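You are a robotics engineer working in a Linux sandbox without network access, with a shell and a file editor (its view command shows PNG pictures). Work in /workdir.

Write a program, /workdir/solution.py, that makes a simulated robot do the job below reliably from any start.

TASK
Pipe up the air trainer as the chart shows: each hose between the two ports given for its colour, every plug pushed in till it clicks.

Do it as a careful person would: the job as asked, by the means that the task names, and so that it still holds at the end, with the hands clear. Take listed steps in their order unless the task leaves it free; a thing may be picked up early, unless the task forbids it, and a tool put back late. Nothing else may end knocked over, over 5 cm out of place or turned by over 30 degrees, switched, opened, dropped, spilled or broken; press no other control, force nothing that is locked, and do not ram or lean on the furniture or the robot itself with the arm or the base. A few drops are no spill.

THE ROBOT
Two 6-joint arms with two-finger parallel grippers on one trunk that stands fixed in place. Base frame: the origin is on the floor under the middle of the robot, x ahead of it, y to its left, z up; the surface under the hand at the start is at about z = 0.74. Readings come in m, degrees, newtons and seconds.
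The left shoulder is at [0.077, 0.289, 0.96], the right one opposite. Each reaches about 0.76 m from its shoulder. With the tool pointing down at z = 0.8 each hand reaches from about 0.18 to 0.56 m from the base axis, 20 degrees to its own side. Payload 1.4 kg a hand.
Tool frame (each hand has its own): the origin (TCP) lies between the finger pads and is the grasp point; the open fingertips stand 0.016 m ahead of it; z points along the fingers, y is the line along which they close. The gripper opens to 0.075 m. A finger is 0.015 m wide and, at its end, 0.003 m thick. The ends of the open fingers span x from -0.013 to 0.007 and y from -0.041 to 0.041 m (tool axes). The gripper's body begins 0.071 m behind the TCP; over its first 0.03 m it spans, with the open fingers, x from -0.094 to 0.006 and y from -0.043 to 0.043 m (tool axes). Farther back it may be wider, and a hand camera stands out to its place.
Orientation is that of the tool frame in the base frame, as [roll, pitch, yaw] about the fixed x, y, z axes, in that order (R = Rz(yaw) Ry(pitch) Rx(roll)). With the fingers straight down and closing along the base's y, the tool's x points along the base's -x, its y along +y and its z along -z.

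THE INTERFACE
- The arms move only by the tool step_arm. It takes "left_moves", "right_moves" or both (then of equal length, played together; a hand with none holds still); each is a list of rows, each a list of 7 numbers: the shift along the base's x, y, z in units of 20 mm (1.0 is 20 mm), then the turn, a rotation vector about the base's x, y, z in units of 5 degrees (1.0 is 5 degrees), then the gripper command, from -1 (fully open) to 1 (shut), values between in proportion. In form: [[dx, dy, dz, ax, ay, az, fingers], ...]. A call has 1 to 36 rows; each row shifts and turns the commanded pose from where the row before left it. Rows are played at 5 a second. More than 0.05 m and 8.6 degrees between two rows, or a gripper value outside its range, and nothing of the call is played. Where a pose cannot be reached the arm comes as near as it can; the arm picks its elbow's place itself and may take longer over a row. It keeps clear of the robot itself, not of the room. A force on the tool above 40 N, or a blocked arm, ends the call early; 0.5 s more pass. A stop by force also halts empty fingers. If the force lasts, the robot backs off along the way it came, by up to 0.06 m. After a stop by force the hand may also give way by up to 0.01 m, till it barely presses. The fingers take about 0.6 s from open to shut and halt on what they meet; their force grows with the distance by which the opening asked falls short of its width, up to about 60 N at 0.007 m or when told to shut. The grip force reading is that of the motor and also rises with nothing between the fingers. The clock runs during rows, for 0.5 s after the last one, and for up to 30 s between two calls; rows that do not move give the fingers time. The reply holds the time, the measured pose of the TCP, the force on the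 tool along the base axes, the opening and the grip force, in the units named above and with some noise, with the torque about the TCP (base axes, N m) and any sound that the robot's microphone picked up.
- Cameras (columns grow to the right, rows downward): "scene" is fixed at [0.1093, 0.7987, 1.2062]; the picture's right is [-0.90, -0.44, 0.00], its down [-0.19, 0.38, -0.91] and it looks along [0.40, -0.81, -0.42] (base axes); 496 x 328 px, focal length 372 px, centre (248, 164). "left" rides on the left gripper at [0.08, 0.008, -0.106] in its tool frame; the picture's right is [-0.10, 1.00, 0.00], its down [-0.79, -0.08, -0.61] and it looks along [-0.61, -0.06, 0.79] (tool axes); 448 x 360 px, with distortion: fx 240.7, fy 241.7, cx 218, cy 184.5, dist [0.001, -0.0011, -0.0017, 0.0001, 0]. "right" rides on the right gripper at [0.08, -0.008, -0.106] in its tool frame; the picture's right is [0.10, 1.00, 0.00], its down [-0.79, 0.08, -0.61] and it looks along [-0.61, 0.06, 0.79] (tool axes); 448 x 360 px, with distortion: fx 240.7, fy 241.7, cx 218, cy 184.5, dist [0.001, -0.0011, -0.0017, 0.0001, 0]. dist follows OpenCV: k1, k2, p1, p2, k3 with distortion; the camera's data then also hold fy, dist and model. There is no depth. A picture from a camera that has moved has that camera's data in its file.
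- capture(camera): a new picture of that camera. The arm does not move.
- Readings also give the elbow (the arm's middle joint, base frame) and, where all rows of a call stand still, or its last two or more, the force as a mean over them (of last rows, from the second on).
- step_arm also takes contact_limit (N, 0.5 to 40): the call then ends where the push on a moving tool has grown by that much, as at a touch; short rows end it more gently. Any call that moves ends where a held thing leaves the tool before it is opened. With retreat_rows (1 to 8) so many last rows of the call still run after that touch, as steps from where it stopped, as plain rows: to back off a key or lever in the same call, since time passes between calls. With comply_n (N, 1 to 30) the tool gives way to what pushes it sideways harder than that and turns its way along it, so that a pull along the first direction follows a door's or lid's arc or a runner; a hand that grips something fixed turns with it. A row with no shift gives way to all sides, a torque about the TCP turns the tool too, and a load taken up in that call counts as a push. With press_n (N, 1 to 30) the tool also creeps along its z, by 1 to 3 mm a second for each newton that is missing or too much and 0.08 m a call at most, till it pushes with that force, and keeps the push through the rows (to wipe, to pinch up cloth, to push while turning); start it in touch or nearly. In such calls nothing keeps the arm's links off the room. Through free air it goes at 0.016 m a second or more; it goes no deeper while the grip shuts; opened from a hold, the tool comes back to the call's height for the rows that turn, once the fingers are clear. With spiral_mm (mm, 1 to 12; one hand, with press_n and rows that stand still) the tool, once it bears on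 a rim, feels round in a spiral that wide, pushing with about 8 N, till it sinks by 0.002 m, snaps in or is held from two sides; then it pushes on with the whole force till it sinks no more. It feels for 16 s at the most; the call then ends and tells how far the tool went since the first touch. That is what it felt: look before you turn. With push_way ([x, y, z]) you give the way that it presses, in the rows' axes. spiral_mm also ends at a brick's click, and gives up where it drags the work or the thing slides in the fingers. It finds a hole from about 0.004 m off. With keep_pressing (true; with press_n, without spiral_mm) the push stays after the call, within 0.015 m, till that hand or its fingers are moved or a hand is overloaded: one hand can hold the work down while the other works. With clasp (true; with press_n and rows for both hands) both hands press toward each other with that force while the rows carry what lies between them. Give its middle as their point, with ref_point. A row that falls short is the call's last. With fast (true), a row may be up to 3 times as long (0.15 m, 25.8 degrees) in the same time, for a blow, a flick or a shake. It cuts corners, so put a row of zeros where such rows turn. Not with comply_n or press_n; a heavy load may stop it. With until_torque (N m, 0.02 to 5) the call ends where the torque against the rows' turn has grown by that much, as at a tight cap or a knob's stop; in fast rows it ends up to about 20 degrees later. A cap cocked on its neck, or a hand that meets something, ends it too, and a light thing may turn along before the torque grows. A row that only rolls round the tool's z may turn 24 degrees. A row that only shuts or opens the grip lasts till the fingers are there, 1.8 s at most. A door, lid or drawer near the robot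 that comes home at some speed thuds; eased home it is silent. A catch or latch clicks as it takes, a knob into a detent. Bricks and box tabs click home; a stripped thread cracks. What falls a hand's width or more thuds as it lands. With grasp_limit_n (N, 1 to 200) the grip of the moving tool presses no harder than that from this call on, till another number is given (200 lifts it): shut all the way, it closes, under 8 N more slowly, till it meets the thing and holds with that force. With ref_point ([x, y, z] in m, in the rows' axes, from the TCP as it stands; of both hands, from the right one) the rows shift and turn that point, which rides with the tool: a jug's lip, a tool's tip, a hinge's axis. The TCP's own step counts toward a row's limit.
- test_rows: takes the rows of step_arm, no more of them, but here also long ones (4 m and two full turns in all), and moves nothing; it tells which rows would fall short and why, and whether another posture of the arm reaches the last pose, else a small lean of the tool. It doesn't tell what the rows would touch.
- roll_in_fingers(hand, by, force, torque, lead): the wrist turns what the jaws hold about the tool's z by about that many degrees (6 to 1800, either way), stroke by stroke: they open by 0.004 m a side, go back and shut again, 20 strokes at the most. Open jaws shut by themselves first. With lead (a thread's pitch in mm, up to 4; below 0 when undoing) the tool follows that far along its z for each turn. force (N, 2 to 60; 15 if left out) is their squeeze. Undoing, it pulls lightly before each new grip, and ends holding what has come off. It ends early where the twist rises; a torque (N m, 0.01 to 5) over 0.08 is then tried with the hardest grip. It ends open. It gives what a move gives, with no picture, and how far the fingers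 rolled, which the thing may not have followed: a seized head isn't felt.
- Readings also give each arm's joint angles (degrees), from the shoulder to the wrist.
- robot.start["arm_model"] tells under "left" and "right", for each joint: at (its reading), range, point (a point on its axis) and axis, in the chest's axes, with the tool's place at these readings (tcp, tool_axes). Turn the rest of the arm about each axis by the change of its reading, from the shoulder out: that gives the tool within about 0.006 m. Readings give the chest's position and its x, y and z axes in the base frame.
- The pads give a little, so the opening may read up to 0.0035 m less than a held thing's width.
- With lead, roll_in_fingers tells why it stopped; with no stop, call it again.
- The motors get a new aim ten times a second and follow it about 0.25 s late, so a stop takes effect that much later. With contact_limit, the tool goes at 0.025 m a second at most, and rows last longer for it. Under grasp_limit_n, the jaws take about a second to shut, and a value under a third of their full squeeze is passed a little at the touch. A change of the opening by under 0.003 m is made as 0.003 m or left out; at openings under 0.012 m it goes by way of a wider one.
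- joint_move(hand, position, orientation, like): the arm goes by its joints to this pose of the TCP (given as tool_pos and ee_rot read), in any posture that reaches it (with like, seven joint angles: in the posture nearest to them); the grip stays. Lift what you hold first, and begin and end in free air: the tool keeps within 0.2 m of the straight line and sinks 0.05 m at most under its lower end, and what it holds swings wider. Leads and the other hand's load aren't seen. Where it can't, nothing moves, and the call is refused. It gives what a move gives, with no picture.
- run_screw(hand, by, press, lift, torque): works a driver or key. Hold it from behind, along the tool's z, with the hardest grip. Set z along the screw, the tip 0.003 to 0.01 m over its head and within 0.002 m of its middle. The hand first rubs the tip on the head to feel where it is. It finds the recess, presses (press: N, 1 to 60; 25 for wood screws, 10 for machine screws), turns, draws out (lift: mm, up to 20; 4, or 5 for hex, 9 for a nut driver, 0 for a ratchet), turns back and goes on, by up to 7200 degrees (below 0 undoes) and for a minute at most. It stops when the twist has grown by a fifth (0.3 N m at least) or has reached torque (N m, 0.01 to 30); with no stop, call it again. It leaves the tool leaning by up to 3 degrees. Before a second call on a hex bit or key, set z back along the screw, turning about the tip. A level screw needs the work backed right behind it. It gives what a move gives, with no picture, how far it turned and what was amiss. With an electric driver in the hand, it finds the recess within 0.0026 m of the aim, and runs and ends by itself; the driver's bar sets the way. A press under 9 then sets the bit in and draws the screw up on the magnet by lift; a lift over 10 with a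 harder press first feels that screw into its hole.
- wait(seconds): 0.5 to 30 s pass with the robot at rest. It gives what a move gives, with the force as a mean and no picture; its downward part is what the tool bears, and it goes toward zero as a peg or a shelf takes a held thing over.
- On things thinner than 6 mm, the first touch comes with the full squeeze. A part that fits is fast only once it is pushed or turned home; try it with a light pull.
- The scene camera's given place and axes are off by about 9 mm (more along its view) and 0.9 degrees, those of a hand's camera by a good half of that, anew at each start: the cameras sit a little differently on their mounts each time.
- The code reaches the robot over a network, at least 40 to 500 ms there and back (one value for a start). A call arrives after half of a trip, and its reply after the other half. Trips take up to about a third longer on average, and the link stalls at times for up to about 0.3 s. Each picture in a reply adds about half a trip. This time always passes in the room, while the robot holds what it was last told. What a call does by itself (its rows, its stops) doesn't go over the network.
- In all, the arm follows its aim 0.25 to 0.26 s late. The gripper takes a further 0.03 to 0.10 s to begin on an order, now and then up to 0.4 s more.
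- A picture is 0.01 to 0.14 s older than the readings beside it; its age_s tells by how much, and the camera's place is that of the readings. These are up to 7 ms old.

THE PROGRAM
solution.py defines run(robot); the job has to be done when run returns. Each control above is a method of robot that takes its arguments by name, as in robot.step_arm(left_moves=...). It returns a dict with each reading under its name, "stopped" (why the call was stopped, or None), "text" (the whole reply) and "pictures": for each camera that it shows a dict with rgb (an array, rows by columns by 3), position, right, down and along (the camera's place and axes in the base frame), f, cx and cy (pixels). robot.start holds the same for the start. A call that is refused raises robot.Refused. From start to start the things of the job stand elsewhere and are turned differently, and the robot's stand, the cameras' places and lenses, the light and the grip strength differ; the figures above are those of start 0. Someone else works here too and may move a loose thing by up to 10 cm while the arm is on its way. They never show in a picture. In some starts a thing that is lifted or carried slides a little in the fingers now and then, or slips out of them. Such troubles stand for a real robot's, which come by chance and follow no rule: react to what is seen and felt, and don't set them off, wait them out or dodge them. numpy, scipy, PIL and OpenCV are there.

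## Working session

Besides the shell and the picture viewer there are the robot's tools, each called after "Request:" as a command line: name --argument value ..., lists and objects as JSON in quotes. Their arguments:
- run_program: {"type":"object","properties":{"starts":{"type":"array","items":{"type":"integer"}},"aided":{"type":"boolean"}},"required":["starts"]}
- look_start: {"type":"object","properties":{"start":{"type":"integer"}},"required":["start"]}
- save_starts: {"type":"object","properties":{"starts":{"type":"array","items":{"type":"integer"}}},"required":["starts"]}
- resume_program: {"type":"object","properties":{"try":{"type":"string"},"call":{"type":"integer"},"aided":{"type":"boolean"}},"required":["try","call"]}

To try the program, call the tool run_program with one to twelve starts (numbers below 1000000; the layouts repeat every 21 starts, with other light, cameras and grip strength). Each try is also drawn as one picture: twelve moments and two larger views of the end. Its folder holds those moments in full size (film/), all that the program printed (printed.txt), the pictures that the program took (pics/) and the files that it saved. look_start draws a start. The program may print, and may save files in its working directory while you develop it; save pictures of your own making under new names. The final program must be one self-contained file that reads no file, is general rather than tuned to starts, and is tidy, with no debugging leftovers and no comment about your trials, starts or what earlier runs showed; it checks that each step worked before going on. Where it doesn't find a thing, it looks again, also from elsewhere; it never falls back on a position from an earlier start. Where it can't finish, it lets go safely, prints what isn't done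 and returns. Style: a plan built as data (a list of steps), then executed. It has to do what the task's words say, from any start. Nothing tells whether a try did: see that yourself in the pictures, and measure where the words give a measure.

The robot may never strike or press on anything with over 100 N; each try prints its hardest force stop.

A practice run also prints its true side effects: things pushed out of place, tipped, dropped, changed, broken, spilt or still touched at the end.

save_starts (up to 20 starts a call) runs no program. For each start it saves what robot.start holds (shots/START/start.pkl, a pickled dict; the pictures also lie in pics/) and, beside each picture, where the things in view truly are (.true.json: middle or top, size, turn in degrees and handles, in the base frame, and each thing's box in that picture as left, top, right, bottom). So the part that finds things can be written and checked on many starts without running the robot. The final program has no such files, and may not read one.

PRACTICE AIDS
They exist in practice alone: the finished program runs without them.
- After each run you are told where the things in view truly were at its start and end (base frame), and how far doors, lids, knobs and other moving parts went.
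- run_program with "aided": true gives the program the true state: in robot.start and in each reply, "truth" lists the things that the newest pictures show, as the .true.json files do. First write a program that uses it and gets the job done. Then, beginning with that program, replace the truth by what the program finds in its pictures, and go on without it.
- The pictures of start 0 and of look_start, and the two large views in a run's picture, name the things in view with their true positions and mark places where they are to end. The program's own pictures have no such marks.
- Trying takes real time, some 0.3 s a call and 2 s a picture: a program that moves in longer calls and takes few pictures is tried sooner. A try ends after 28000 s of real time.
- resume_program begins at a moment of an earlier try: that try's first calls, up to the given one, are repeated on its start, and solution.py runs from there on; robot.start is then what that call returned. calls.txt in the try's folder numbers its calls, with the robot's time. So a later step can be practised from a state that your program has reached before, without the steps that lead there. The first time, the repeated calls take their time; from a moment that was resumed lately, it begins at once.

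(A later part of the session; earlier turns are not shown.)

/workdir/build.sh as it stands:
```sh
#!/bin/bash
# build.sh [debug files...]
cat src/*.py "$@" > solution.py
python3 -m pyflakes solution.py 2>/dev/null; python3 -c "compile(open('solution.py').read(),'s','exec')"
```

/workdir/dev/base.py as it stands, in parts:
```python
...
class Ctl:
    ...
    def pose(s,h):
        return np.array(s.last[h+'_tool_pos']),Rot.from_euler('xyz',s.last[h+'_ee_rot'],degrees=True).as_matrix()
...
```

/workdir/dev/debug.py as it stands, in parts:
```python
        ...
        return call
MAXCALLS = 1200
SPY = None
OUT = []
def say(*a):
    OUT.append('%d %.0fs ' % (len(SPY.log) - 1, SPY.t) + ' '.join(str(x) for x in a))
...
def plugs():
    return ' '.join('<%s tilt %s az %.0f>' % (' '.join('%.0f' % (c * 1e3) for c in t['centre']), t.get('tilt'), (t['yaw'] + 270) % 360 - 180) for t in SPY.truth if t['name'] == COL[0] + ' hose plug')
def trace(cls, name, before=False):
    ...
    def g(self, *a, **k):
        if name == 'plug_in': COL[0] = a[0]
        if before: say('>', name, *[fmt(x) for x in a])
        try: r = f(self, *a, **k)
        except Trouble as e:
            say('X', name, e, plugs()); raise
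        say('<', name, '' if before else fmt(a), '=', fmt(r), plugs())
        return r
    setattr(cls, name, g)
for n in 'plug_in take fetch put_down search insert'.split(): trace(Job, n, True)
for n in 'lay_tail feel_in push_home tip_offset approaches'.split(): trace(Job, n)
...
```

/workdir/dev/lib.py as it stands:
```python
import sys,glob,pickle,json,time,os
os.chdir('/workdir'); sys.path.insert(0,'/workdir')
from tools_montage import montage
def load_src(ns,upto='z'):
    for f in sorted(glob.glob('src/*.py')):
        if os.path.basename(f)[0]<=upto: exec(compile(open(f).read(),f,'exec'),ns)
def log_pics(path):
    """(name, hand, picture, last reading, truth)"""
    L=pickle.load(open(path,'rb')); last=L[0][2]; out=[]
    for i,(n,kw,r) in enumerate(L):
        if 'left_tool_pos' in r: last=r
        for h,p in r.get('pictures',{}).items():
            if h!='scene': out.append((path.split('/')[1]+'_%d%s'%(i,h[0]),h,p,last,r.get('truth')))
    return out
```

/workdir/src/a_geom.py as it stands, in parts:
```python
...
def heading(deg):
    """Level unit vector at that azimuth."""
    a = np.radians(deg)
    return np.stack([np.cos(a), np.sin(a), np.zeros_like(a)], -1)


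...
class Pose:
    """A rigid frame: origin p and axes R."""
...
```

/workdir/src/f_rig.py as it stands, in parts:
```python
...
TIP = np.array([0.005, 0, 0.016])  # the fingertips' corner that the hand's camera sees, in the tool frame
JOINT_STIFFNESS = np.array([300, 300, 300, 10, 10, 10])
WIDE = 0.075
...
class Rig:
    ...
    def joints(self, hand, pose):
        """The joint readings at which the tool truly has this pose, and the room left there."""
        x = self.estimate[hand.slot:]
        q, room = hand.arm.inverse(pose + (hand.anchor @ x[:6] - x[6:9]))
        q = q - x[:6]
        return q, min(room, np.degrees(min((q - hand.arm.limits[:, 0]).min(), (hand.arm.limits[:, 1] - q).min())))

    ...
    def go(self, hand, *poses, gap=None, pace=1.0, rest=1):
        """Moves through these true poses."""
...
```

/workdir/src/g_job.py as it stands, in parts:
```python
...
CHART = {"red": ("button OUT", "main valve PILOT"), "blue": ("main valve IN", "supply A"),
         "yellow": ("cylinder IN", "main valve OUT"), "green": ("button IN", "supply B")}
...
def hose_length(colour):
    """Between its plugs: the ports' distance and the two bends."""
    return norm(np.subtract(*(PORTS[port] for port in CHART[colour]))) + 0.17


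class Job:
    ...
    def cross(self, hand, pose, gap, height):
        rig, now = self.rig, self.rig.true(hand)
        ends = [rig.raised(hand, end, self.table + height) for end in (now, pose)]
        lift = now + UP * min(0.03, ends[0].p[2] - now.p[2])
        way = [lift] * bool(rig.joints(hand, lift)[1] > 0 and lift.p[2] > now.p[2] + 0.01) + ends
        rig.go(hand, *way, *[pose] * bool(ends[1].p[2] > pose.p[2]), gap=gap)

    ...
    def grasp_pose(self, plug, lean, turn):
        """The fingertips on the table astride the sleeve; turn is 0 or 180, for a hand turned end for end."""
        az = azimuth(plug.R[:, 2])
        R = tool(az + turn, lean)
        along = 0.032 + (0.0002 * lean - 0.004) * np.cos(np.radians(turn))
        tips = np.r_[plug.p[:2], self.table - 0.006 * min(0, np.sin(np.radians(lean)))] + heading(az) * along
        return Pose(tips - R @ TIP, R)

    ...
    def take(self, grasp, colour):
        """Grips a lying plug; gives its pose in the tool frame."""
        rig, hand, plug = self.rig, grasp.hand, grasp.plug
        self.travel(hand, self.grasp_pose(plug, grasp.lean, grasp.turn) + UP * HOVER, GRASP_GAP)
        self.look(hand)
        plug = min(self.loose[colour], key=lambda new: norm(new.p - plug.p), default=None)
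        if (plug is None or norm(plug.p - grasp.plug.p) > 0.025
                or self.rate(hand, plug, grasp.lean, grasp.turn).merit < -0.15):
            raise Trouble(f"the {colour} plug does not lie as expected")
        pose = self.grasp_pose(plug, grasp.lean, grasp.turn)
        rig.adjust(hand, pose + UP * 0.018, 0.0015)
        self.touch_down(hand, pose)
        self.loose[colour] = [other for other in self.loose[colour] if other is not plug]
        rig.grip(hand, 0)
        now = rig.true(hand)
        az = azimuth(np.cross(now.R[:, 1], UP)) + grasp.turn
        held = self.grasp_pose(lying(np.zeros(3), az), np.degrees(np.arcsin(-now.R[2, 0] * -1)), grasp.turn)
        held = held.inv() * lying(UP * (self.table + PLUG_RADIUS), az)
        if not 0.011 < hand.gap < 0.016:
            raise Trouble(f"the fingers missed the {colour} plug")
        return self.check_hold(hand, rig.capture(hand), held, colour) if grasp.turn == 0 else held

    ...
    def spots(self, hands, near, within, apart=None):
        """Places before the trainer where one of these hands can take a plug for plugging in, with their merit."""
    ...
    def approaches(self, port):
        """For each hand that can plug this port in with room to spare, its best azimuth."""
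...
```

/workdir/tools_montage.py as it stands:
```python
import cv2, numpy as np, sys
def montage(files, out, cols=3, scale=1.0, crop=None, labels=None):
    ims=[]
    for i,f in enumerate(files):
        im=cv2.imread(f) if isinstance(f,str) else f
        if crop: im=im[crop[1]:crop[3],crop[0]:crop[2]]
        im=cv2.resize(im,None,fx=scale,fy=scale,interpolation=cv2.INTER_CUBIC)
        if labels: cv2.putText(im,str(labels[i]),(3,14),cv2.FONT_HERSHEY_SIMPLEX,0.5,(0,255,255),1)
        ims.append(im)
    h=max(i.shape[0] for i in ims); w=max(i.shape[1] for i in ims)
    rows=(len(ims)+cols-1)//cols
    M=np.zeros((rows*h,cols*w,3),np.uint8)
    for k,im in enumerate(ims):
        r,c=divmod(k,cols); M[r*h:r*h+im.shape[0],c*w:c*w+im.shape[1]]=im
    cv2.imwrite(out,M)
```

```bash
cd /workdir; sed -i 's/np.arcsin(-now.R\[2, 0\] \* -1)/np.arcsin(-now.R[2, 0])/' src/g_job.py
cat > dev/t_plan.py <<'E'
exec(open('/workdir/dev/lib.py').read()); load_src(globals())
import types
s=pickle.load(open('shots/0/start.pkl','rb'))
job=Job(types.SimpleNamespace(start=s))
for y0 in (-0.05,0.0,0.05,0.1):
    job.rig.estimate[1]=y0; job.seated={}
    print('y0',y0)
    for colour,ports in CHART.items():
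        for port in ports:
            t=time.time()
            try: w=job.approaches(port)
            except Trouble as e: w={}; print(e)
            t1=time.time()
            sp=list(job.spots(w,job.port(CHART[colour][0]),hose_length(colour)-0.11)) if port==ports[1] else []
            print('  ',colour,port,{h.side:a for h,a in w.items()},len(sp),'%.1f %.1f'%(t1-t,time.time()-t1))
            job.seated[port]=colour
E
python3 dev/t_plan.py
```

```text
y0 -0.05
   red button OUT {'left': np.float64(-40.0), 'right': np.float64(32.0)} 0 0.1 0.0
   red main valve PILOT {'left': np.float64(-48.0), 'right': np.float64(28.0)} 57 0.1 0.3
   blue main valve IN {'left': np.float64(4.0), 'right': np.float64(4.0)} 0 0.1 0.0
   blue supply A {'left': np.float64(-20.0), 'right': np.float64(20.0)} 60 0.1 0.3
   yellow cylinder IN {'left': np.float64(-40.0), 'right': np.float64(20.0)} 0 0.1 0.0
   yellow main valve OUT {'left': np.float64(-20.0), 'right': np.float64(12.0)} 62 0.1 0.3
   green button IN {'left': np.float64(-32.0), 'right': np.float64(40.0)} 0 0.1 0.0
   green supply B {'left': np.float64(-24.0), 'right': np.float64(36.0)} 19 0.1 0.2
y0 0.0
   red button OUT {'left': np.float64(-36.0), 'right': np.float64(36.0)} 0 0.1 0.0
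   red main valve PILOT {'left': np.float64(-48.0), 'right': np.float64(28.0)} 55 0.1 0.3
   blue main valve IN {'left': np.float64(4.0), 'right': np.float64(4.0)} 0 0.1 0.0
   blue supply A {'left': np.float64(-16.0), 'right': np.float64(20.0)} 57 0.1 0.3
   yellow cylinder IN {'left': np.float64(-40.0), 'right': np.float64(28.0)} 0 0.1 0.0
   yellow main valve OUT {'left': np.float64(-20.0), 'right': np.float64(12.0)} 59 0.1 0.3
   green button IN {'left': np.float64(-28.0), 'right': np.float64(44.0)} 0 0.1 0.0
   green supply B {'left': np.float64(-16.0), 'right': np.float64(36.0)} 23 0.1 0.2
y0 0.05
   red button OUT {'left': np.float64(-32.0), 'right': np.float64(40.0)} 0 0.1 0.0
   red main valve PILOT {'left': np.float64(-48.0), 'right': np.float64(28.0)} 56 0.1 0.3
   blue main valve IN {'left': np.float64(4.0), 'right': np.float64(4.0)} 0 0.1 0.0
   blue supply A {'left': np.float64(-16.0)} 30 0.1 0.2
   yellow cylinder IN {'left': np.float64(-40.0), 'right': np.float64(32.0)} 0 0.1 0.0
   yellow main valve OUT {'left': np.float64(-20.0), 'right': np.float64(12.0)} 50 0.1 0.3
   green button IN {'left': np.float64(-20.0), 'right': np.float64(44.0)} 0 0.1 0.0
   green supply B {'left': np.float64(-12.0), 'right': np.float64(36.0)} 25 0.1 0.2
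y0 0.1
   red button OUT {'left': np.float64(-28.0), 'right': np.float64(44.0)} 0 0.1 0.0
   red main valve PILOT {'left': np.float64(-48.0), 'right': np.float64(28.0)} 61 0.1 0.3
   blue main valve IN {'left': np.float64(4.0), 'right': np.float64(60.0)} 0 0.1 0.0
   blue supply A {'left': np.float64(-16.0)} 41 0.1 0.2
   yellow cylinder IN {'left': np.float64(-36.0), 'right': np.float64(36.0)} 0 0.1 0.0
   yellow main valve OUT {'left': np.float64(-20.0), 'right': np.float64(60.0)} 49 0.1 0.3
   green button IN {'left': np.float64(-16.0), 'right': np.float64(44.0)} 0 0.1 0.0
   green supply B {'left': np.float64(-4.0)} 24 0.1 0.2
```

```bash
cd /workdir; ./build.sh dev/debug.py
```

```text
(no output)
```

Request:
run_program --starts '[0,1,2,3]' --aided true

```text
start 0: the program ran to its end; ended at 355 s after 212 calls; force stops 0; side effects: air red hose a on the floor; picture: runs/015_start0/film.png
truly, at the start (base frame, m): blue hose middle [0.475, 0.349, 0.743]; blue hose plug middle [0.367, 0.392, 0.747], turned -98.0 degrees; blue hose plug middle [0.359, 0.337, 0.747], turned -98.0 degrees; green hose middle [0.51, 0.26, 0.743]; green hose plug middle [0.429, 0.292, 0.747], turned -97.0 degrees; green hose plug middle [0.422, 0.237, 0.747], turned -97.0 degrees; red hose middle [0.536, -0.309, 0.743]; red hose plug middle [0.447, -0.287, 0.747], turned -86.0 degrees; red hose plug middle [0.45, -0.342, 0.747], turned -86.0 degrees; yellow hose middle [0.502, -0.436, 0.743]; yellow hose plug middle [0.411, -0.42, 0.747], turned -82.0 degrees; yellow hose plug middle [0.418, -0.475, 0.747], turned -83.0 degrees; trainer push button middle [0.475, 0.04, 0.799], slid to -0.0 (shut 0.0, open 0.004)
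truly, at the end (base frame, m): blue hose middle [0.475, 0.349, 0.743]; blue hose plug middle [0.367, 0.392, 0.747], turned -98.0 degrees; blue hose plug middle [0.359, 0.337, 0.747], turned -98.0 degrees; green hose middle [0.417, 0.262, 0.743]; green hose plug middle [0.329, 0.281, 0.747], turned -80.0 degrees; green hose plug middle [0.355, 0.176, 0.747], turned -52.0 degrees; yellow hose middle [0.451, -0.405, 0.743]; yellow hose plug middle [0.357, -0.433, 0.747], turned -59.0 degrees; yellow hose plug middle [0.419, -0.495, 0.747], turned -37.0 degrees
truly, parts that move: trainer push button slides from 0 (shut) to 4 (open) mm: -0 at the start, -0 to -0 on the way, -0 at the end
plug_in red button OUT - the fingers met something above the table
plug_in red button OUT - the fingers met something above the table
plug_in red button OUT - the fingers met something above the table
plug_in red main valve PILOT - the fingers met something above the table
plug_in red main valve PILOT - the fingers met something above the table
plug_in red main valve PILOT - the fingers met something above the table
plug_in blue main valve IN - the fingers met something above the table
plug_in blue main valve IN - the fingers met something above the table
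plug_in blue main valve IN - the fingers met something above the table
plug_in blue supply A - the fingers met something above the table
plug_in blue supply A - the fingers met something above the table
plug_in blue supply A - the fingers met something above the table
plug_in yellow cylinder IN - the fingers met something above the table
plug_in yellow cylinder IN - the fingers met something above the table
plug_in yellow cylinder IN - the fingers met something above the table
plug_in yellow main valve OUT - the fingers met something above the table
plug_in yellow main valve OUT - the fingers met something above the table
plug_in yellow main valve OUT - the fingers met something above the table
plug_in green button IN - the fingers met something above the table
plug_in green button IN - the fingers met something above the table
plug_in green button IN - the fingers met something above the table
plug_in green supply B - the fingers met something above the table
plug_in green supply B - the fingers met something above the table
plug_in green supply B - the fingers met something above the table
210 348s X plug_in the fingers met something above the table <329 281 747 tilt 90 az 10> <355 176 747 tilt 90 az 38>
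212 355s real 948

start 1: the program ran to its end; ended at 394 s after 247 calls; force stops 0; side effects: none; picture: runs/015_start1/film.png
truly, at the start (base frame, m): blue hose middle [0.575, 0.553, 0.743]; blue hose plug middle [0.46, 0.574, 0.747], turned -87.0 degrees; blue hose plug middle [0.463, 0.519, 0.747], turned -87.0 degrees; green hose middle [0.461, 0.38, 0.743]; green hose plug middle [0.374, 0.36, 0.747], turned -58.0 degrees; green hose plug middle [0.403, 0.312, 0.747], turned -58.0 degrees; red hose middle [0.496, -0.159, 0.743]; red hose plug middle [0.403, -0.171, 0.747], turned -60.0 degrees; red hose plug middle [0.431, -0.219, 0.747], turned -60.0 degrees; yellow hose middle [0.612, -0.301, 0.743]; yellow hose plug middle [0.52, -0.307, 0.747], turned -69.0 degrees; yellow hose plug middle [0.54, -0.359, 0.747], turned -69.0 degrees; trainer push button middle [0.475, 0.14, 0.799], slid to -0.0 (shut 0.0, open 0.004)
truly, at the end (base frame, m): blue hose middle [0.411, 0.422, 0.746]; blue hose plug middle [0.46, 0.594, 0.747], turned 170.0 degrees; blue hose plug middle [0.275, 0.302, 0.747], turned -45.0 degrees; green hose middle [0.461, 0.38, 0.743]; green hose plug middle [0.372, 0.361, 0.747], turned -61.0 degrees; green hose plug middle [0.403, 0.312, 0.747], turned -58.0 degrees; red hose middle [0.411, -0.252, 0.743]; red hose plug middle [0.321, -0.246, 0.751], turned -77.0 degrees; red hose plug middle [0.343, -0.221, 0.747], turned -125.0 degrees; yellow hose middle [0.414, -0.326, 0.743]; yellow hose plug middle [0.314, -0.3, 0.747], turned -90.0 degrees; yellow hose plug middle [0.347, -0.392, 0.747], turned -66.0 degrees
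truly, parts that move: trainer push button slides from 0 (shut) to 4 (open) mm: -0 at the start, -0 to -0 on the way, -0 at the end
plug_in red button OUT - the fingers met something above the table
plug_in red button OUT - the red plug does not lie as expected
plug_in red button OUT - the red plug does not lie as expected
plug_in red main valve PILOT - the red plug does not lie as expected
plug_in red main valve PILOT - the fingers met something above the table
plug_in red main valve PILOT - the fingers met something above the table
plug_in blue main valve IN - the fingers met something above the table
plug_in blue main valve IN - the fingers met something above the table
plug_in blue main valve IN - the fingers met something above the table
plug_in blue supply A - the fingers met something above the table
plug_in blue supply A - the fingers met something above the table
plug_in blue supply A - the fingers met something above the table
plug_in yellow cylinder IN - the fingers met something above the table
plug_in yellow cylinder IN - the fingers met something above the table
plug_in yellow cylinder IN - the fingers met something above the table
plug_in yellow main valve OUT - the fingers met something above the table
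plug_in yellow main valve OUT - the fingers met something above the table
plug_in yellow main valve OUT - the fingers met something above the table
plug_in green button IN - the fingers met something above the table
plug_in green button IN - the fingers met something above the table
plug_in green button IN - the fingers met something above the table
plug_in green supply B - the fingers met something above the table
plug_in green supply B - the fingers met something above the table
plug_in green supply B - the fingers met something above the table
245 388s X plug_in the fingers met something above the table <374 360 747 tilt 90 az 32> <403 312 747 tilt 90 az 32>
247 394s real 711

start 2: the program ran to its end; ended at 412 s after 212 calls; force stops 0; side effects: none; picture: runs/015_start2/film.png
truly, at the start (base frame, m): blue hose middle [0.551, 0.393, 0.743]; blue hose plug middle [0.439, 0.425, 0.747], turned -92.0 degrees; blue hose plug middle [0.437, 0.369, 0.747], turned -92.0 degrees; green hose middle [0.413, 0.279, 0.743]; green hose plug middle [0.33, 0.313, 0.747], turned -94.0 degrees; green hose plug middle [0.326, 0.257, 0.747], turned -94.0 degrees; red hose middle [0.577, -0.249, 0.743]; red hose plug middle [0.481, -0.24, 0.747], turned -65.0 degrees; red hose plug middle [0.505, -0.291, 0.747], turned -65.0 degrees; yellow hose middle [0.405, -0.375, 0.743]; yellow hose plug middle [0.315, -0.394, 0.747], turned -61.0 degrees; yellow hose plug middle [0.342, -0.443, 0.747], turned -61.0 degrees; trainer push button middle [0.475, 0.04, 0.799], slid to -0.0 (shut 0.0, open 0.004)
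truly, at the end (base frame, m): blue hose middle [0.474, 0.327, 0.743]; blue hose plug middle [0.454, 0.452, 0.747], turned -147.0 degrees; blue hose plug middle [0.341, 0.357, 0.747], turned -116.0 degrees; green hose middle [0.352, 0.383, 0.743]; green hose plug middle [0.298, 0.324, 0.747], turned -15.0 degrees; green hose plug middle [0.345, 0.284, 0.747], turned -16.0 degrees; red hose middle [0.43, -0.301, 0.744]; red hose plug middle [0.363, -0.237, 0.747], turned -104.0 degrees; red hose plug middle [0.36, -0.263, 0.747], turned -122.0 degrees; yellow hose middle [0.405, -0.375, 0.743]; yellow hose plug middle [0.315, -0.394, 0.747], turned -61.0 degrees; yellow hose plug middle [0.342, -0.443, 0.747], turned -61.0 degrees
truly, parts that move: trainer push button slides from 0 (shut) to 4 (open) mm: -0 at the start, -0 to -0 on the way, -0 at the end
plug_in red button OUT - the fingers met something above the table
plug_in red button OUT - the fingers met something above the table
plug_in red button OUT - the fingers met something above the table
plug_in red main valve PILOT - the fingers met something above the table
plug_in red main valve PILOT - the fingers met something above the table
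plug_in red main valve PILOT - the fingers met something above the table
plug_in blue main valve IN - the fingers met something above the table
plug_in blue main valve IN - the fingers met something above the table
plug_in blue main valve IN - the fingers met something above the table
plug_in blue supply A - the fingers met something above the table
plug_in blue supply A - the fingers met something above the table
plug_in blue supply A - the fingers met something above the table
plug_in yellow cylinder IN - the fingers met something above the table
plug_in yellow cylinder IN - the fingers met something above the table
plug_in yellow cylinder IN - the fingers met something above the table
plug_in yellow main valve OUT - the fingers met something above the table
plug_in yellow main valve OUT - the fingers met something above the table
plug_in yellow main valve OUT - the fingers met something above the table
plug_in green button IN - the fingers met something above the table
plug_in green button IN - the fingers met something above the table
plug_in green button IN - the fingers met something above the table
plug_in green supply B - the fingers met something above the table
plug_in green supply B - the fingers met something above the table
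plug_in green supply B - the fingers met something above the table
210 404s X plug_in the fingers met something above the table <298 324 747 tilt 90 az 75> <345 284 747 tilt 90 az 74>
212 412s real 582

start 3: the program ran to its end; ended at 404 s after 223 calls; force stops 0; side effects: none; picture: runs/015_start3/film.png
truly, at the start (base frame, m): blue hose middle [0.587, 0.305, 0.743]; blue hose plug middle [0.491, 0.371, 0.747], turned -111.0 degrees; green hose middle [0.596, 0.206, 0.743]; green hose plug middle [0.539, 0.264, 0.747], turned -128.0 degrees; green hose plug middle [0.504, 0.22, 0.747], turned -128.0 degrees; red hose middle [0.505, -0.313, 0.743]; red hose plug middle [0.417, -0.287, 0.747], turned -89.0 degrees; red hose plug middle [0.418, -0.343, 0.747], turned -89.0 degrees; yellow hose middle [0.606, -0.412, 0.743]; yellow hose plug middle [0.517, -0.435, 0.747], turned -58.0 degrees; yellow hose plug middle [0.547, -0.483, 0.747], turned -58.0 degrees; trainer push button middle [0.475, -0.01, 0.799], slid to -0.0 (shut 0.0, open 0.004)
truly, at the end (base frame, m): blue hose middle [0.473, 0.247, 0.744]; blue hose plug middle [0.518, 0.387, 0.747], turned 164.0 degrees; blue hose plug middle [0.351, 0.293, 0.747], turned -132.0 degrees; green hose middle [0.472, 0.326, 0.745]; green hose plug middle [0.358, 0.359, 0.747], turned -106.0 degrees; green hose plug middle [0.492, 0.208, 0.747], turned -17.0 degrees; red hose middle [0.438, -0.381, 0.743]; red hose plug middle [0.418, -0.281, 0.747], turned -155.0 degrees; red hose plug middle [0.353, -0.344, 0.747], turned -135.0 degrees; yellow hose middle [0.478, -0.388, 0.745]; yellow hose plug middle [0.359, -0.439, 0.747], turned -57.0 degrees; yellow hose plug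 middle [0.584, -0.461, 0.747], turned 43.0 degrees
truly, parts that move: trainer push button slides from 0 (shut) to 4 (open) mm: -0 at the start, -0 to -0 on the way, -0 at the end
plug_in red button OUT - the fingers met something above the table
plug_in red button OUT - the fingers met something above the table
plug_in red button OUT - the fingers met something above the table
plug_in red main valve PILOT - the fingers met something above the table
plug_in red main valve PILOT - the fingers met something above the table
plug_in red main valve PILOT - the fingers met something above the table
plug_in blue main valve IN - the fingers met something above the table
plug_in blue main valve IN - the fingers met something above the table
plug_in blue main valve IN - the fingers met something above the table
plug_in blue supply A - the fingers met something above the table
plug_in blue supply A - the fingers met something above the table
plug_in blue supply A - the fingers met something above the table
plug_in yellow cylinder IN - the fingers met something above the table
plug_in yellow cylinder IN - the fingers met something above the table
plug_in yellow cylinder IN - the fingers met something above the table
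plug_in yellow main valve OUT - the fingers met something above the table
plug_in yellow main valve OUT - the fingers met something above the table
plug_in yellow main valve OUT - the fingers met something above the table
plug_in green button IN - the green plug does not lie as expected
plug_in green button IN - the green plug does not lie as expected
plug_in green button IN - the fingers met something above the table
plug_in green supply B - the fingers met something above the table
plug_in green supply B - the fingers met something above the table
plug_in green supply B - the fingers met something above the table
221 394s X plug_in the fingers met something above the table <357 359 747 tilt 90 az -16> <495 206 748 tilt 92 az 74>
223 404s real 631
```

```bash
cd /workdir; head -70 runs/015_start0/trace.txt | cut -c1-220
```

```text
3 5s   sight left 0.92 1097 ok [-2.7, -1.7, 0.5] [-1.   0.2  0.1] left [-0.0, -0.2, 0.1] [-0. -0.  0.]
5 11s   sight left 0.84 172 ok [-4.9, 0.6, -1.1] [ 0.3  2.6 -1.7] left [-1.4, -1.0, 4.8] [-0.6  0.6 -0.3]
7 14s   sight left 0.95 1179 ok [0.9, 0.2, -1.0] [-0.2 -0.2  0. ] left [0.6, -0.4, -0.3] [-0.1 -0.1 -0.1]
9 17s   sight left 0.93 641 ok [0.8, 0.6, -0.5] [ 0.  -0.5 -0. ] left [-0.5, -1.4, -1.1] [-0.3  0.1 -0. ]
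15 27s   sight right 0.93 1059 ok [1.7, -1.7, -1.2] [-1.4  0.1  1.7] left [-0.2, 0.0, 0.0] [-0. -0.  0.]
17 31s   sight right 0.87 507 ok [-0.0, 0.6, -0.1] [ 0.1 -0.   0.4] left [-0.3, -1.8, -0.1] [-0.2  0.   0.2]
17 31s > plug_in red button OUT
17 31s < approaches [button OUT] = {left:-36 right:36} <447 -287 747 tilt 90 az 4> <450 -342 747 tilt 90 az 4>
17 31s > fetch red {left:-36 right:36} button OUT
17 31s > take G(1.00 right P(429.1 -344.7 746.4 az6) lean 0 turn 0) red
19 35s   sight right 0.92 202 ok [-0.2, 0.2, -0.2] [-0.1  0.   0. ] left [1.6, -1.4, -0.3] [-0.4 -0.4 -0.1]
23 42s      touch_down [460.5, -341.2, 756.8] F [-7.6, -0.4, 1.4] <447 -287 747 tilt 90 az 4> <450 -342 747 tilt 90 az 4>
25 43s < take  = P(33.2 -0.0 9.1 az180) <447 -287 747 tilt 90 az 4> <450 -341 747 tilt 90 az 3>
25 43s > put_down right P(33.2 -0.0 9.1 az180) P(340.0 -290.0 746.5 az-45) red 0.13
27 49s      touch_down [361.5, -314.1, 756.3] F [4.7, -0.7, 1.1] <606 -343 747 tilt 90 az -162> <354 -307 747 tilt 90 az -44>
28 51s < put_down  = None <606 -343 747 tilt 90 az -162> <354 -306 747 tilt 90 az -42>
28 51s < fetch  = None <606 -343 747 tilt 90 az -162> <354 -306 747 tilt 90 az -42>
28 51s > take G(0.11 right P(340.0 -290.0 746.5 az-45) lean -30 turn 0) red
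32 58s      touch_down [361.5, -313.1, 761.0] F [7.5, -3.4, 0.0] <606 -343 747 tilt 90 az -162> <354 -306 747 tilt 90 az -42>
33 59s      touch_down [361.5, -313.1, 761.0] F [7.2, -3.5, -1.4] <606 -343 747 tilt 90 az -162> <354 -306 747 tilt 90 az -42>
34 61s      touch_down [361.8, -313.2, 760.8] F [-4.3, 0.3, 1.6] <606 -343 747 tilt 90 az -162> <354 -306 747 tilt 90 az -42>
34 61s X take the fingers met something above the table <606 -343 747 tilt 90 az -162> <354 -306 747 tilt 90 az -42>
34 61s X plug_in the fingers met something above the table <606 -343 747 tilt 90 az -162> <354 -306 747 tilt 90 az -42>
34 61s > plug_in red button OUT
34 61s < approaches [button OUT] = {left:-36 right:36} <606 -343 747 tilt 90 az -162> <354 -306 747 tilt 90 az -42>
34 61s > take G(0.07 right P(335.4 -291.0 746.5 az-42) lean -30 turn 0) red
38 68s      touch_down [361.2, -313.5, 761.2] F [7.1, -3.0, -0.5] <606 -343 747 tilt 90 az -162> <354 -306 747 tilt 90 az -42>
39 69s      touch_down [361.6, -313.7, 761.0] F [-4.9, 0.7, 1.4] <606 -343 747 tilt 90 az -162> <354 -306 747 tilt 90 az -42>
40 70s      touch_down [361.8, -313.9, 761.2] F [-3.6, 1.3, 1.1] <606 -343 747 tilt 90 az -162> <354 -306 747 tilt 90 az -42>
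40 70s X take the fingers met something above the table <606 -343 747 tilt 90 az -162> <354 -306 747 tilt 90 az -42>
40 70s X plug_in the fingers met something above the table <606 -343 747 tilt 90 az -162> <354 -306 747 tilt 90 az -42>
40 70s > plug_in red button OUT
40 70s < approaches [button OUT] = {left:-36 right:36} <606 -343 747 tilt 90 az -162> <354 -306 747 tilt 90 az -42>
40 70s > take G(0.07 right P(335.7 -291.4 746.5 az-42) lean -30 turn 0) red
44 77s      touch_down [359.7, -313.0, 760.9] F [5.4, -3.8, -0.6] <606 -343 747 tilt 90 az -162> <354 -306 747 tilt 90 az -42>
45 78s      touch_down [359.6, -313.0, 761.0] F [6.3, -3.1, -1.7] <606 -343 747 tilt 90 az -162> <354 -306 747 tilt 90 az -42>
46 80s      touch_down [359.7, -313.1, 760.8] F [-4.1, 0.1, 0.0] <606 -343 747 tilt 90 az -162> <354 -306 747 tilt 90 az -42>
46 80s X take the fingers met something above the table <606 -343 747 tilt 90 az -162> <354 -306 747 tilt 90 az -42>
46 80s X plug_in the fingers met something above the table <606 -343 747 tilt 90 az -162> <354 -306 747 tilt 90 az -42>
46 80s > plug_in red main valve PILOT
46 80s < approaches [main valve PILOT] = {left:-48 right:28} <606 -343 747 tilt 90 az -162> <354 -306 747 tilt 90 az -42>
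46 80s > take G(0.06 right P(335.6 -290.8 746.5 az-42) lean -30 turn 0) red
52 89s      touch_down [361.8, -314.2, 761.0] F [-0.3, 0.0, 0.9] <606 -343 747 tilt 90 az -162> <354 -306 747 tilt 90 az -42>
53 90s      touch_down [361.8, -313.8, 761.2] F [7.4, -3.0, -1.4] <606 -343 747 tilt 90 az -162> <354 -306 747 tilt 90 az -42>
54 92s      touch_down [361.9, -314.0, 761.1] F [3.9, -1.3, 0.3] <606 -343 747 tilt 90 az -162> <354 -306 747 tilt 90 az -42>
54 92s X take the fingers met something above the table <606 -343 747 tilt 90 az -162> <354 -306 747 tilt 90 az -42>
54 92s X plug_in the fingers met something above the table <606 -343 747 tilt 90 az -162> <354 -306 747 tilt 90 az -42>
54 92s > plug_in red main valve PILOT
54 92s < approaches [main valve PILOT] = {left:-48 right:28} <606 -343 747 tilt 90 az -162> <354 -306 747 tilt 90 az -42>
54 92s > take G(0.07 right P(335.5 -291.4 746.5 az-42) lean -30 turn 0) red
58 99s      touch_down [360.1, -313.5, 761.1] F [5.6, -0.9, -1.3] <606 -343 747 tilt 90 az -162> <354 -306 747 tilt 90 az -42>
59 100s      touch_down [361.9, -313.8, 760.9] F [8.4, -2.6, 0.6] <606 -343 747 tilt 90 az -162> <354 -306 747 tilt 90 az -42>
60 101s      touch_down [361.9, -313.9, 760.9] F [7.4, -1.9, 0.8] <606 -343 747 tilt 90 az -162> <354 -306 747 tilt 90 az -42>
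60 101s X take the fingers met something above the table <606 -343 747 tilt 90 az -162> <354 -306 747 tilt 90 az -42>
60 101s X plug_in the fingers met something above the table <606 -343 747 tilt 90 az -162> <354 -306 747 tilt 90 az -42>
60 101s > plug_in red main valve PILOT
60 101s < approaches [main valve PILOT] = {left:-48 right:28} <606 -343 747 tilt 90 az -162> <354 -306 747 tilt 90 az -42>
60 101s > take G(0.07 right P(335.5 -291.4 746.5 az-42) lean -30 turn 0) red
64 108s      touch_down [360.8, -313.0, 761.2] F [6.5, -2.6, -0.8] <606 -343 747 tilt 90 az -162> <354 -306 747 tilt 90 az -42>
65 110s      touch_down [360.7, -313.2, 761.2] F [7.9, -2.3, -1.7] <606 -343 747 tilt 90 az -162> <354 -306 747 tilt 90 az -42>
66 111s      touch_down [360.8, -313.0, 761.2] F [7.9, -2.8, -1.1] <606 -343 747 tilt 90 az -162> <354 -306 747 tilt 90 az -42>
66 111s X take the fingers met something above the table <606 -343 747 tilt 90 az -162> <354 -306 747 tilt 90 az -42>
66 111s X plug_in the fingers met something above the table <606 -343 747 tilt 90 az -162> <354 -306 747 tilt 90 az -42>
66 111s > plug_in blue main valve IN
66 111s < approaches [main valve IN] = {left:-64 right:4} <367 392 747 tilt 90 az -8> <359 337 747 tilt 90 az -8>
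66 111s > search blue None
68 116s   sight right 0.88 552 ok [-0.1, -0.1, 0.6] [ 0.1  0.2 -0. ] left [1.2, -0.6, 2.0] [ 0.1 -0.3 -0.3]
69 120s    ! ['heard: thud, thud, thud, thud']  
71 122s   sight left 0.92 232 ok [-0.0, 0.2, -0.2] [-0.1 -0.1 -0. ] left [1.5, 0.2, -3.2] [ 0.1 -0.1 -0.1]
71 122s < search  = None <367 392 747 tilt 90 az -8> <359 337 747 tilt 90 az -8>
```

View /workdir/runs/015_start0/film.png

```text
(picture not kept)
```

```bash
cd /workdir; python3 - <<'E'
import re
s=open('src/g_job.py').read()
s=s.replace("""        tips = np.r_[plug.p[:2], self.table - 0.006 * min(0, np.sin(np.radians(lean)))] + heading(az) * along
        return Pose(tips - R @ TIP, R)""","""        tcp = plug.p + heading(az) * along - R @ TIP
        return Pose(np.r_[tcp[:2], self.table - (FINGER_END @ R[2]).min()], R)""")
s=s.replace("""        way = [lift] * bool(rig.joints(hand, lift)[1] > 0 and lift.p[2] > now.p[2] + 0.01) + ends
        rig.go(hand, *way, *[pose] * bool(ends[1].p[2] > pose.p[2]), gap=gap)""","""        way = [lift] * bool(rig.joints(hand, lift)[1] > 0 and lift.p[2] > now.p[2] + 0.01) + ends[:1]
        if gap not in (None, hand.asked) and now.p[2] < self.table + 0.12:
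            rig.go(hand, *way, rest=0)
            way = []
        rig.go(hand, *way, ends[1], *[pose] * bool(ends[1].p[2] > pose.p[2]), gap=gap)""")
open('src/g_job.py','w').write(s)
s=open('src/f_rig.py').read()
s=s.replace("JOINT_STIFFNESS =","FINGER_END = np.array([[-0.013, 0, 0.016], [0.007, 0, 0.016]])\nJOINT_STIFFNESS =",1)
open('src/f_rig.py','w').write(s)
s=open('dev/debug.py').read()
s=s.replace("""            say('X', name, e, plugs()); raise""","""            say('X', name, e, plugs())
            if name == 'plug_in':
                FAILS.append(1)
                if len(FAILS) >= MAXFAILS: raise KeyboardInterrupt
            raise""").replace("MAXCALLS = 1200","MAXCALLS = 1200\nFAILS = []; MAXFAILS = 2")
open('dev/debug.py','w').write(s)
E
./build.sh dev/debug.py; for s in 1 2 3; do head -30 runs/015_start$s/trace.txt | cut -c1-200; done
```

```text
3 7s   sight left 0.95 820 ok [-3.1, -1.1, 0.6] [-1.1  0.4  0.3] left [-0.1, -0.2, 0.1] [-0.  0.  0.]
5 13s   sight left 0.68 144 ok [1.9, -1.8, -1.5] [-0.3 -0.8  0.4] left [0.3, -1.2, 1.7] [-0.6  0.  -0.3]
7 16s   sight left 0.65 122 ok [-0.0, -1.0, -1.2] [-0.1 -0.4  0.1] left [-0.7, -0.5, 0.3] [-0.4  0.  -0.4]
9 19s   sight left 0.96 1239 ok [2.6, 0.0, -2.3] [-0.  -0.4  0.2] left [1.1, -0.6, -0.4] [-0.1 -0.1 -0.2]
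11 22s   sight left 0.95 465 ok [0.5, 0.3, -0.2] [ 0.  -0.2 -0. ] left [1.8, -0.9, -0.4] [-0.1 -0.2 -0.3]
17 31s   sight right 0.97 1072 ok [0.2, 2.4, 0.7] [ 1.  -1.3 -1.1] left [0.3, 0.1, -0.3] [-0.  -0.1 -0. ]
19 34s   sight right 0.96 852 ok [0.6, 0.8, -0.3] [ 0.1 -0.1  0.3] left [1.2, 0.1, -0.1] [-0.1 -0.1 -0.1]
19 34s > plug_in red button OUT
19 34s < approaches [button OUT] = {left:-28 right:44} <403 -171 747 tilt 90 az 30> <431 -219 747 tilt 90 az 30>
19 34s > fetch red {left:-28 right:44} button OUT
19 34s > take G(1.00 right P(412.7 -230.6 746.5 az31) lean 0 turn 0) red
21 38s   sight right 0.84 189 ok [-0.5, 0.9, -0.2] [0.  0.  0.1] left [1.3, -1.2, -1.9] [-0.4 -0.6 -0.3]
24 43s      touch_down [440.6, -214.3, 757.2] F [7.3, 2.1, 1.4] <403 -171 747 tilt 90 az 30> <431 -219 747 tilt 90 az 30>
26 44s < take  = P(34.0 -0.0 9.0 az180) <403 -171 747 tilt 90 az 30> <431 -218 747 tilt 90 az 31>
26 44s > put_down right P(34.0 -0.0 9.0 az180) P(340.0 -210.0 746.5 az-30) red 0.13
28 50s      touch_down [367.9, -228.6, 760.1] F [-0.6, -0.1, 3.6] <336 -247 753 tilt 109 az 15> <359 -224 751 tilt 90 az -29>
29 51s      touch_down [367.9, -228.7, 760.0] F [-4.3, -0.5, 3.9] <336 -247 753 tilt 108 az 14> <359 -224 751 tilt 90 az -29>
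30 53s      touch_down [368.0, -228.5, 760.2] F [-3.1, -0.5, 1.7] <337 -247 754 tilt 113 az 14> <359 -224 751 tilt 90 az -29>
30 53s X put_down the fingers met something above the table <337 -247 754 tilt 113 az 14> <359 -224 751 tilt 90 az -29>
30 53s X fetch the fingers met something above the table <337 -247 754 tilt 113 az 14> <359 -224 751 tilt 90 az -29>
30 53s X plug_in the fingers met something above the table <337 -247 754 tilt 113 az 14> <359 -224 751 tilt 90 az -29>
31 55s > plug_in red button OUT
31 55s < approaches [button OUT] = {left:-28 right:44} <333 -253 754 tilt 112 az 13> <356 -225 747 tilt 90 az -31>
31 55s > fetch red {left:-28 right:44} button OUT
31 55s > take G(1.00 right P(383.9 -182.2 746.4 az31) lean 10 turn 0) red
33 60s   sight right 0.86 256 ok [0.2, 0.5, 0.1] [ 0.  -0.1 -0.1] left [4.3, -0.2, 2.4] [-0.4 -0.4 -0.2]
33 60s X take the red plug does not lie as expected <331 -255 748 tilt 93 az 17> <356 -224 747 tilt 89 az -31>
33 60s X fetch the red plug does not lie as expected <331 -255 748 tilt 93 az 17> <356 -224 747 tilt 89 az -31>
33 60s X plug_in the red plug does not lie as expected <331 -255 748 tilt 93 az 17> <356 -224 747 tilt 89 az -31>
33 60s > plug_in red button OUT
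3 5s   sight left 0.95 1117 ok [5.3, 2.4, 1.2] [ 2.3 -0.1  0.4] left [-0.1, -0.2, 0.2] [0. 0. 0.]
5 14s   sight left 0.63 131 ok [7.6, 2.0, 0.2] [-0.6 -2.8  2.1] left [-2.1, -3.0, 5.1] [-0.5  0.9  0.3]
9 20s   sight left 0.96 1194 ok [0.8, -0.5, -1.0] [-0.1 -0.3  0. ] left [0.7, -0.7, -0.1] [-0.1 -0.1  0. ]
11 24s   sight left 0.96 628 ok [0.5, 0.2, -0.3] [-0.1 -0.1 -0.1] left [0.5, -0.6, -1.2] [-0.1  0.  -0.1]
17 36s   sight right 0.90 121 ok [0.3, 2.4, -1.8] [ 1.2 -2.3  0.3] left [-0.3, -1.7, -0.9] [-0.1  0.1 -0.3]
21 44s   sight right 0.95 1072 ok [-0.4, -0.3, -2.5] [ 0.3  0.6 -0.2] left [-0.2, -1.2, 0.3] [-0.2  0.1 -0. ]
23 48s   sight right 0.91 537 ok [-0.3, 0.5, -0.1] [-0.1  0.   0.3] left [-0.8, -2.3, 0.1] [-0.3  0.1  0.3]
23 48s > plug_in red button OUT
23 48s < approaches [button OUT] = {left:-40 right:36} <481 -240 747 tilt 90 az 25> <505 -291 747 tilt 90 az 25>
23 48s > fetch red {left:-40 right:36} button OUT
23 48s > take G(1.00 right P(484.1 -301.7 745.9 az26) lean 0 turn 0) red
25 53s   sight right 0.91 321 ok [-1.4, -0.5, 0.2] [-0.3  0.1  0.1] left [0.5, -1.7, -0.9] [-0.4 -0.3 -0.1]
27 59s      touch_down [514.8, -286.3, 756.8] F [-7.5, 0.0, 0.6] <481 -240 747 tilt 90 az 25> <505 -291 747 tilt 90 az 25>
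29 60s < take  = P(36.3 0.0 8.9 az-180) <481 -240 747 tilt 90 az 25> <505 -291 747 tilt 90 az 26>
29 60s > put_down right P(36.3 0.0 8.9 az-180) P(340.0 -250.0 746.0 az-30) red 0.13
31 67s      touch_down [369.7, -268.4, 755.4] F [-3.6, -0.9, 1.6] <361 -241 747 tilt 90 az -14> <360 -263 747 tilt 90 az -30>
32 69s < put_down  = None <361 -239 747 tilt 90 az -13> <360 -263 747 tilt 90 az -32>
32 69s < fetch  = None <361 -239 747 tilt 90 az -13> <360 -263 747 tilt 90 az -32>
32 69s > take G(1.00 right P(340.0 -250.0 746.0 az-30) lean -30 turn 0) red
36 77s      touch_down [367.6, -268.8, 759.6] F [5.9, -1.2, 0.0] <362 -239 747 tilt 90 az -14> <360 -263 747 tilt 90 az -32>
37 79s      touch_down [367.6, -268.8, 759.8] F [7.4, -0.9, 0.5] <362 -239 747 tilt 90 az -14> <360 -263 747 tilt 90 az -32>
38 81s      touch_down [368.3, -268.7, 759.8] F [-1.7, 0.1, -0.3] <362 -238 747 tilt 90 az -13> <360 -263 747 tilt 90 az -32>
38 81s X take the fingers met something above the table <362 -238 747 tilt 90 az -13> <360 -263 747 tilt 90 az -32>
38 81s X plug_in the fingers met something above the table <362 -238 747 tilt 90 az -13> <360 -263 747 tilt 90 az -32>
38 81s > plug_in red button OUT
38 81s < approaches [button OUT] = {left:-40 right:36} <362 -238 747 tilt 90 az -13> <360 -263 747 tilt 90 az -32>
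38 81s > take G(1.00 right P(338.8 -250.9 746.4 az-32) lean -30 turn 0) red
42 88s      touch_down [367.5, -268.4, 759.6] F [7.9, -2.1, 0.7] <362 -238 747 tilt 90 az -14> <360 -263 747 tilt 90 az -32>
43 90s      touch_down [367.5, -268.1, 759.7] F [7.5, -2.1, -0.6] <362 -238 747 tilt 90 az -14> <360 -263 747 tilt 90 az -32>
44 92s      touch_down [368.5, -268.0, 759.6] F [7.8, -2.4, -0.6] <362 -238 747 tilt 90 az -14> <360 -263 747 tilt 90 az -32>
3 7s   sight left 0.96 1179 ok [-8.8, -1.8, -1.4] [-3.6  0.5  0. ] left [-0.1, -1.2, -0.0] [-0. -0.  0.]
9 18s   sight left 0.96 1177 ok [-3.8, 0.7, 0.4] [ 0.   1.5 -0.8] left [-0.7, -0.6, 0.0] [-0.1  0.1  0.1]
11 22s   sight left 0.97 783 ok [-0.8, 0.3, -0.4] [ 0.   0.3 -0.5] left [-0.9, -0.6, -0.9] [-0.1  0.2 -0.1]
18 35s   sight right 0.95 1131 ok [-0.5, -4.4, -2.8] [-2.8  0.9  4. ] left [-0.9, -0.4, -0.1] [-0.1 -0.1  0. ]
20 39s   sight right 0.93 410 ok [1.0, 1.8, -0.9] [0.2 0.1 0.6] left [-0.5, -4.8, -1.2] [-0.8  0.1  0.3]
20 39s > plug_in red button OUT
20 39s < approaches [button OUT] = {left:-40 right:36} <417 -287 747 tilt 90 az 1> <418 -343 747 tilt 90 az 1>
20 39s > fetch red {left:-40 right:36} button OUT
20 39s > take G(1.00 right P(396.8 -344.0 747.1 az0) lean 0 turn 0) red
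22 43s   sight right 0.95 177 ok [-1.5, 0.3, -0.0] [-0.3  0.3  0.1] left [0.9, -3.1, -0.3] [-0.7 -0.3  0.1]
24 48s      touch_down [430.8, -343.7, 758.0] F [-6.1, 0.9, 2.3] <417 -287 747 tilt 90 az 1> <418 -343 747 tilt 90 az 1>
26 49s < take  = P(33.8 -0.0 8.8 az180) <417 -287 747 tilt 90 az 1> <418 -344 747 tilt 90 az 1>
26 49s > put_down right P(33.8 -0.0 8.8 az180) P(340.0 -330.0 747.2 az-45) red 0.13
28 55s      touch_down [362.8, -352.8, 757.6] F [-4.9, 0.5, 1.5] <418 -281 747 tilt 90 az -65> <353 -344 747 tilt 91 az -45>
29 57s < put_down  = None <418 -281 747 tilt 90 az -65> <353 -344 747 tilt 90 az -45>
29 57s < fetch  = None <418 -281 747 tilt 90 az -65> <353 -344 747 tilt 90 az -45>
29 57s > take G(1.00 right P(340.0 -330.0 747.2 az-45) lean -30 turn 0) red
33 64s      touch_down [361.4, -351.8, 762.4] F [8.4, -4.9, -0.1] <418 -281 747 tilt 90 az -65> <353 -344 747 tilt 90 az -45>
34 66s      touch_down [361.3, -351.8, 762.3] F [5.8, -2.9, 1.5] <418 -281 747 tilt 90 az -65> <353 -344 747 tilt 90 az -45>
35 67s      touch_down [361.3, -352.0, 762.4] F [7.7, -3.0, -0.1] <418 -281 747 tilt 90 az -65> <353 -344 747 tilt 90 az -45>
35 67s X take the fingers met something above the table <418 -281 747 tilt 90 az -65> <353 -344 747 tilt 90 az -45>
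35 67s X plug_in the fingers met something above the table <418 -281 747 tilt 90 az -65> <353 -344 747 tilt 90 az -45>
35 67s > plug_in red button OUT
35 67s < approaches [button OUT] = {left:-36 right:36} <418 -281 747 tilt 90 az -65> <353 -344 747 tilt 90 az -45>
35 67s > take G(1.00 right P(337.0 -329.0 747.3 az-44) lean -30 turn 0) red
41 76s      touch_down [361.4, -353.8, 763.4] F [4.0, -2.3, -3.3] <418 -281 747 tilt 90 az -65> <353 -344 747 tilt 90 az -45>
42 78s      touch_down [363.0, -354.0, 762.3] F [6.7, -2.5, 0.1] <418 -281 747 tilt 90 az -65> <353 -344 747 tilt 90 az -45>
43 79s      touch_down [363.2, -354.0, 762.3] F [-0.5, 0.9, -0.4] <418 -281 747 tilt 90 az -65> <353 -344 747 tilt 90 az -45>
43 79s X take the fingers met something above the table <418 -281 747 tilt 90 az -65> <353 -344 747 tilt 90 az -45>
43 79s X plug_in the fingers met something above the table <418 -281 747 tilt 90 az -65> <353 -344 747 tilt 90 az -45>
```

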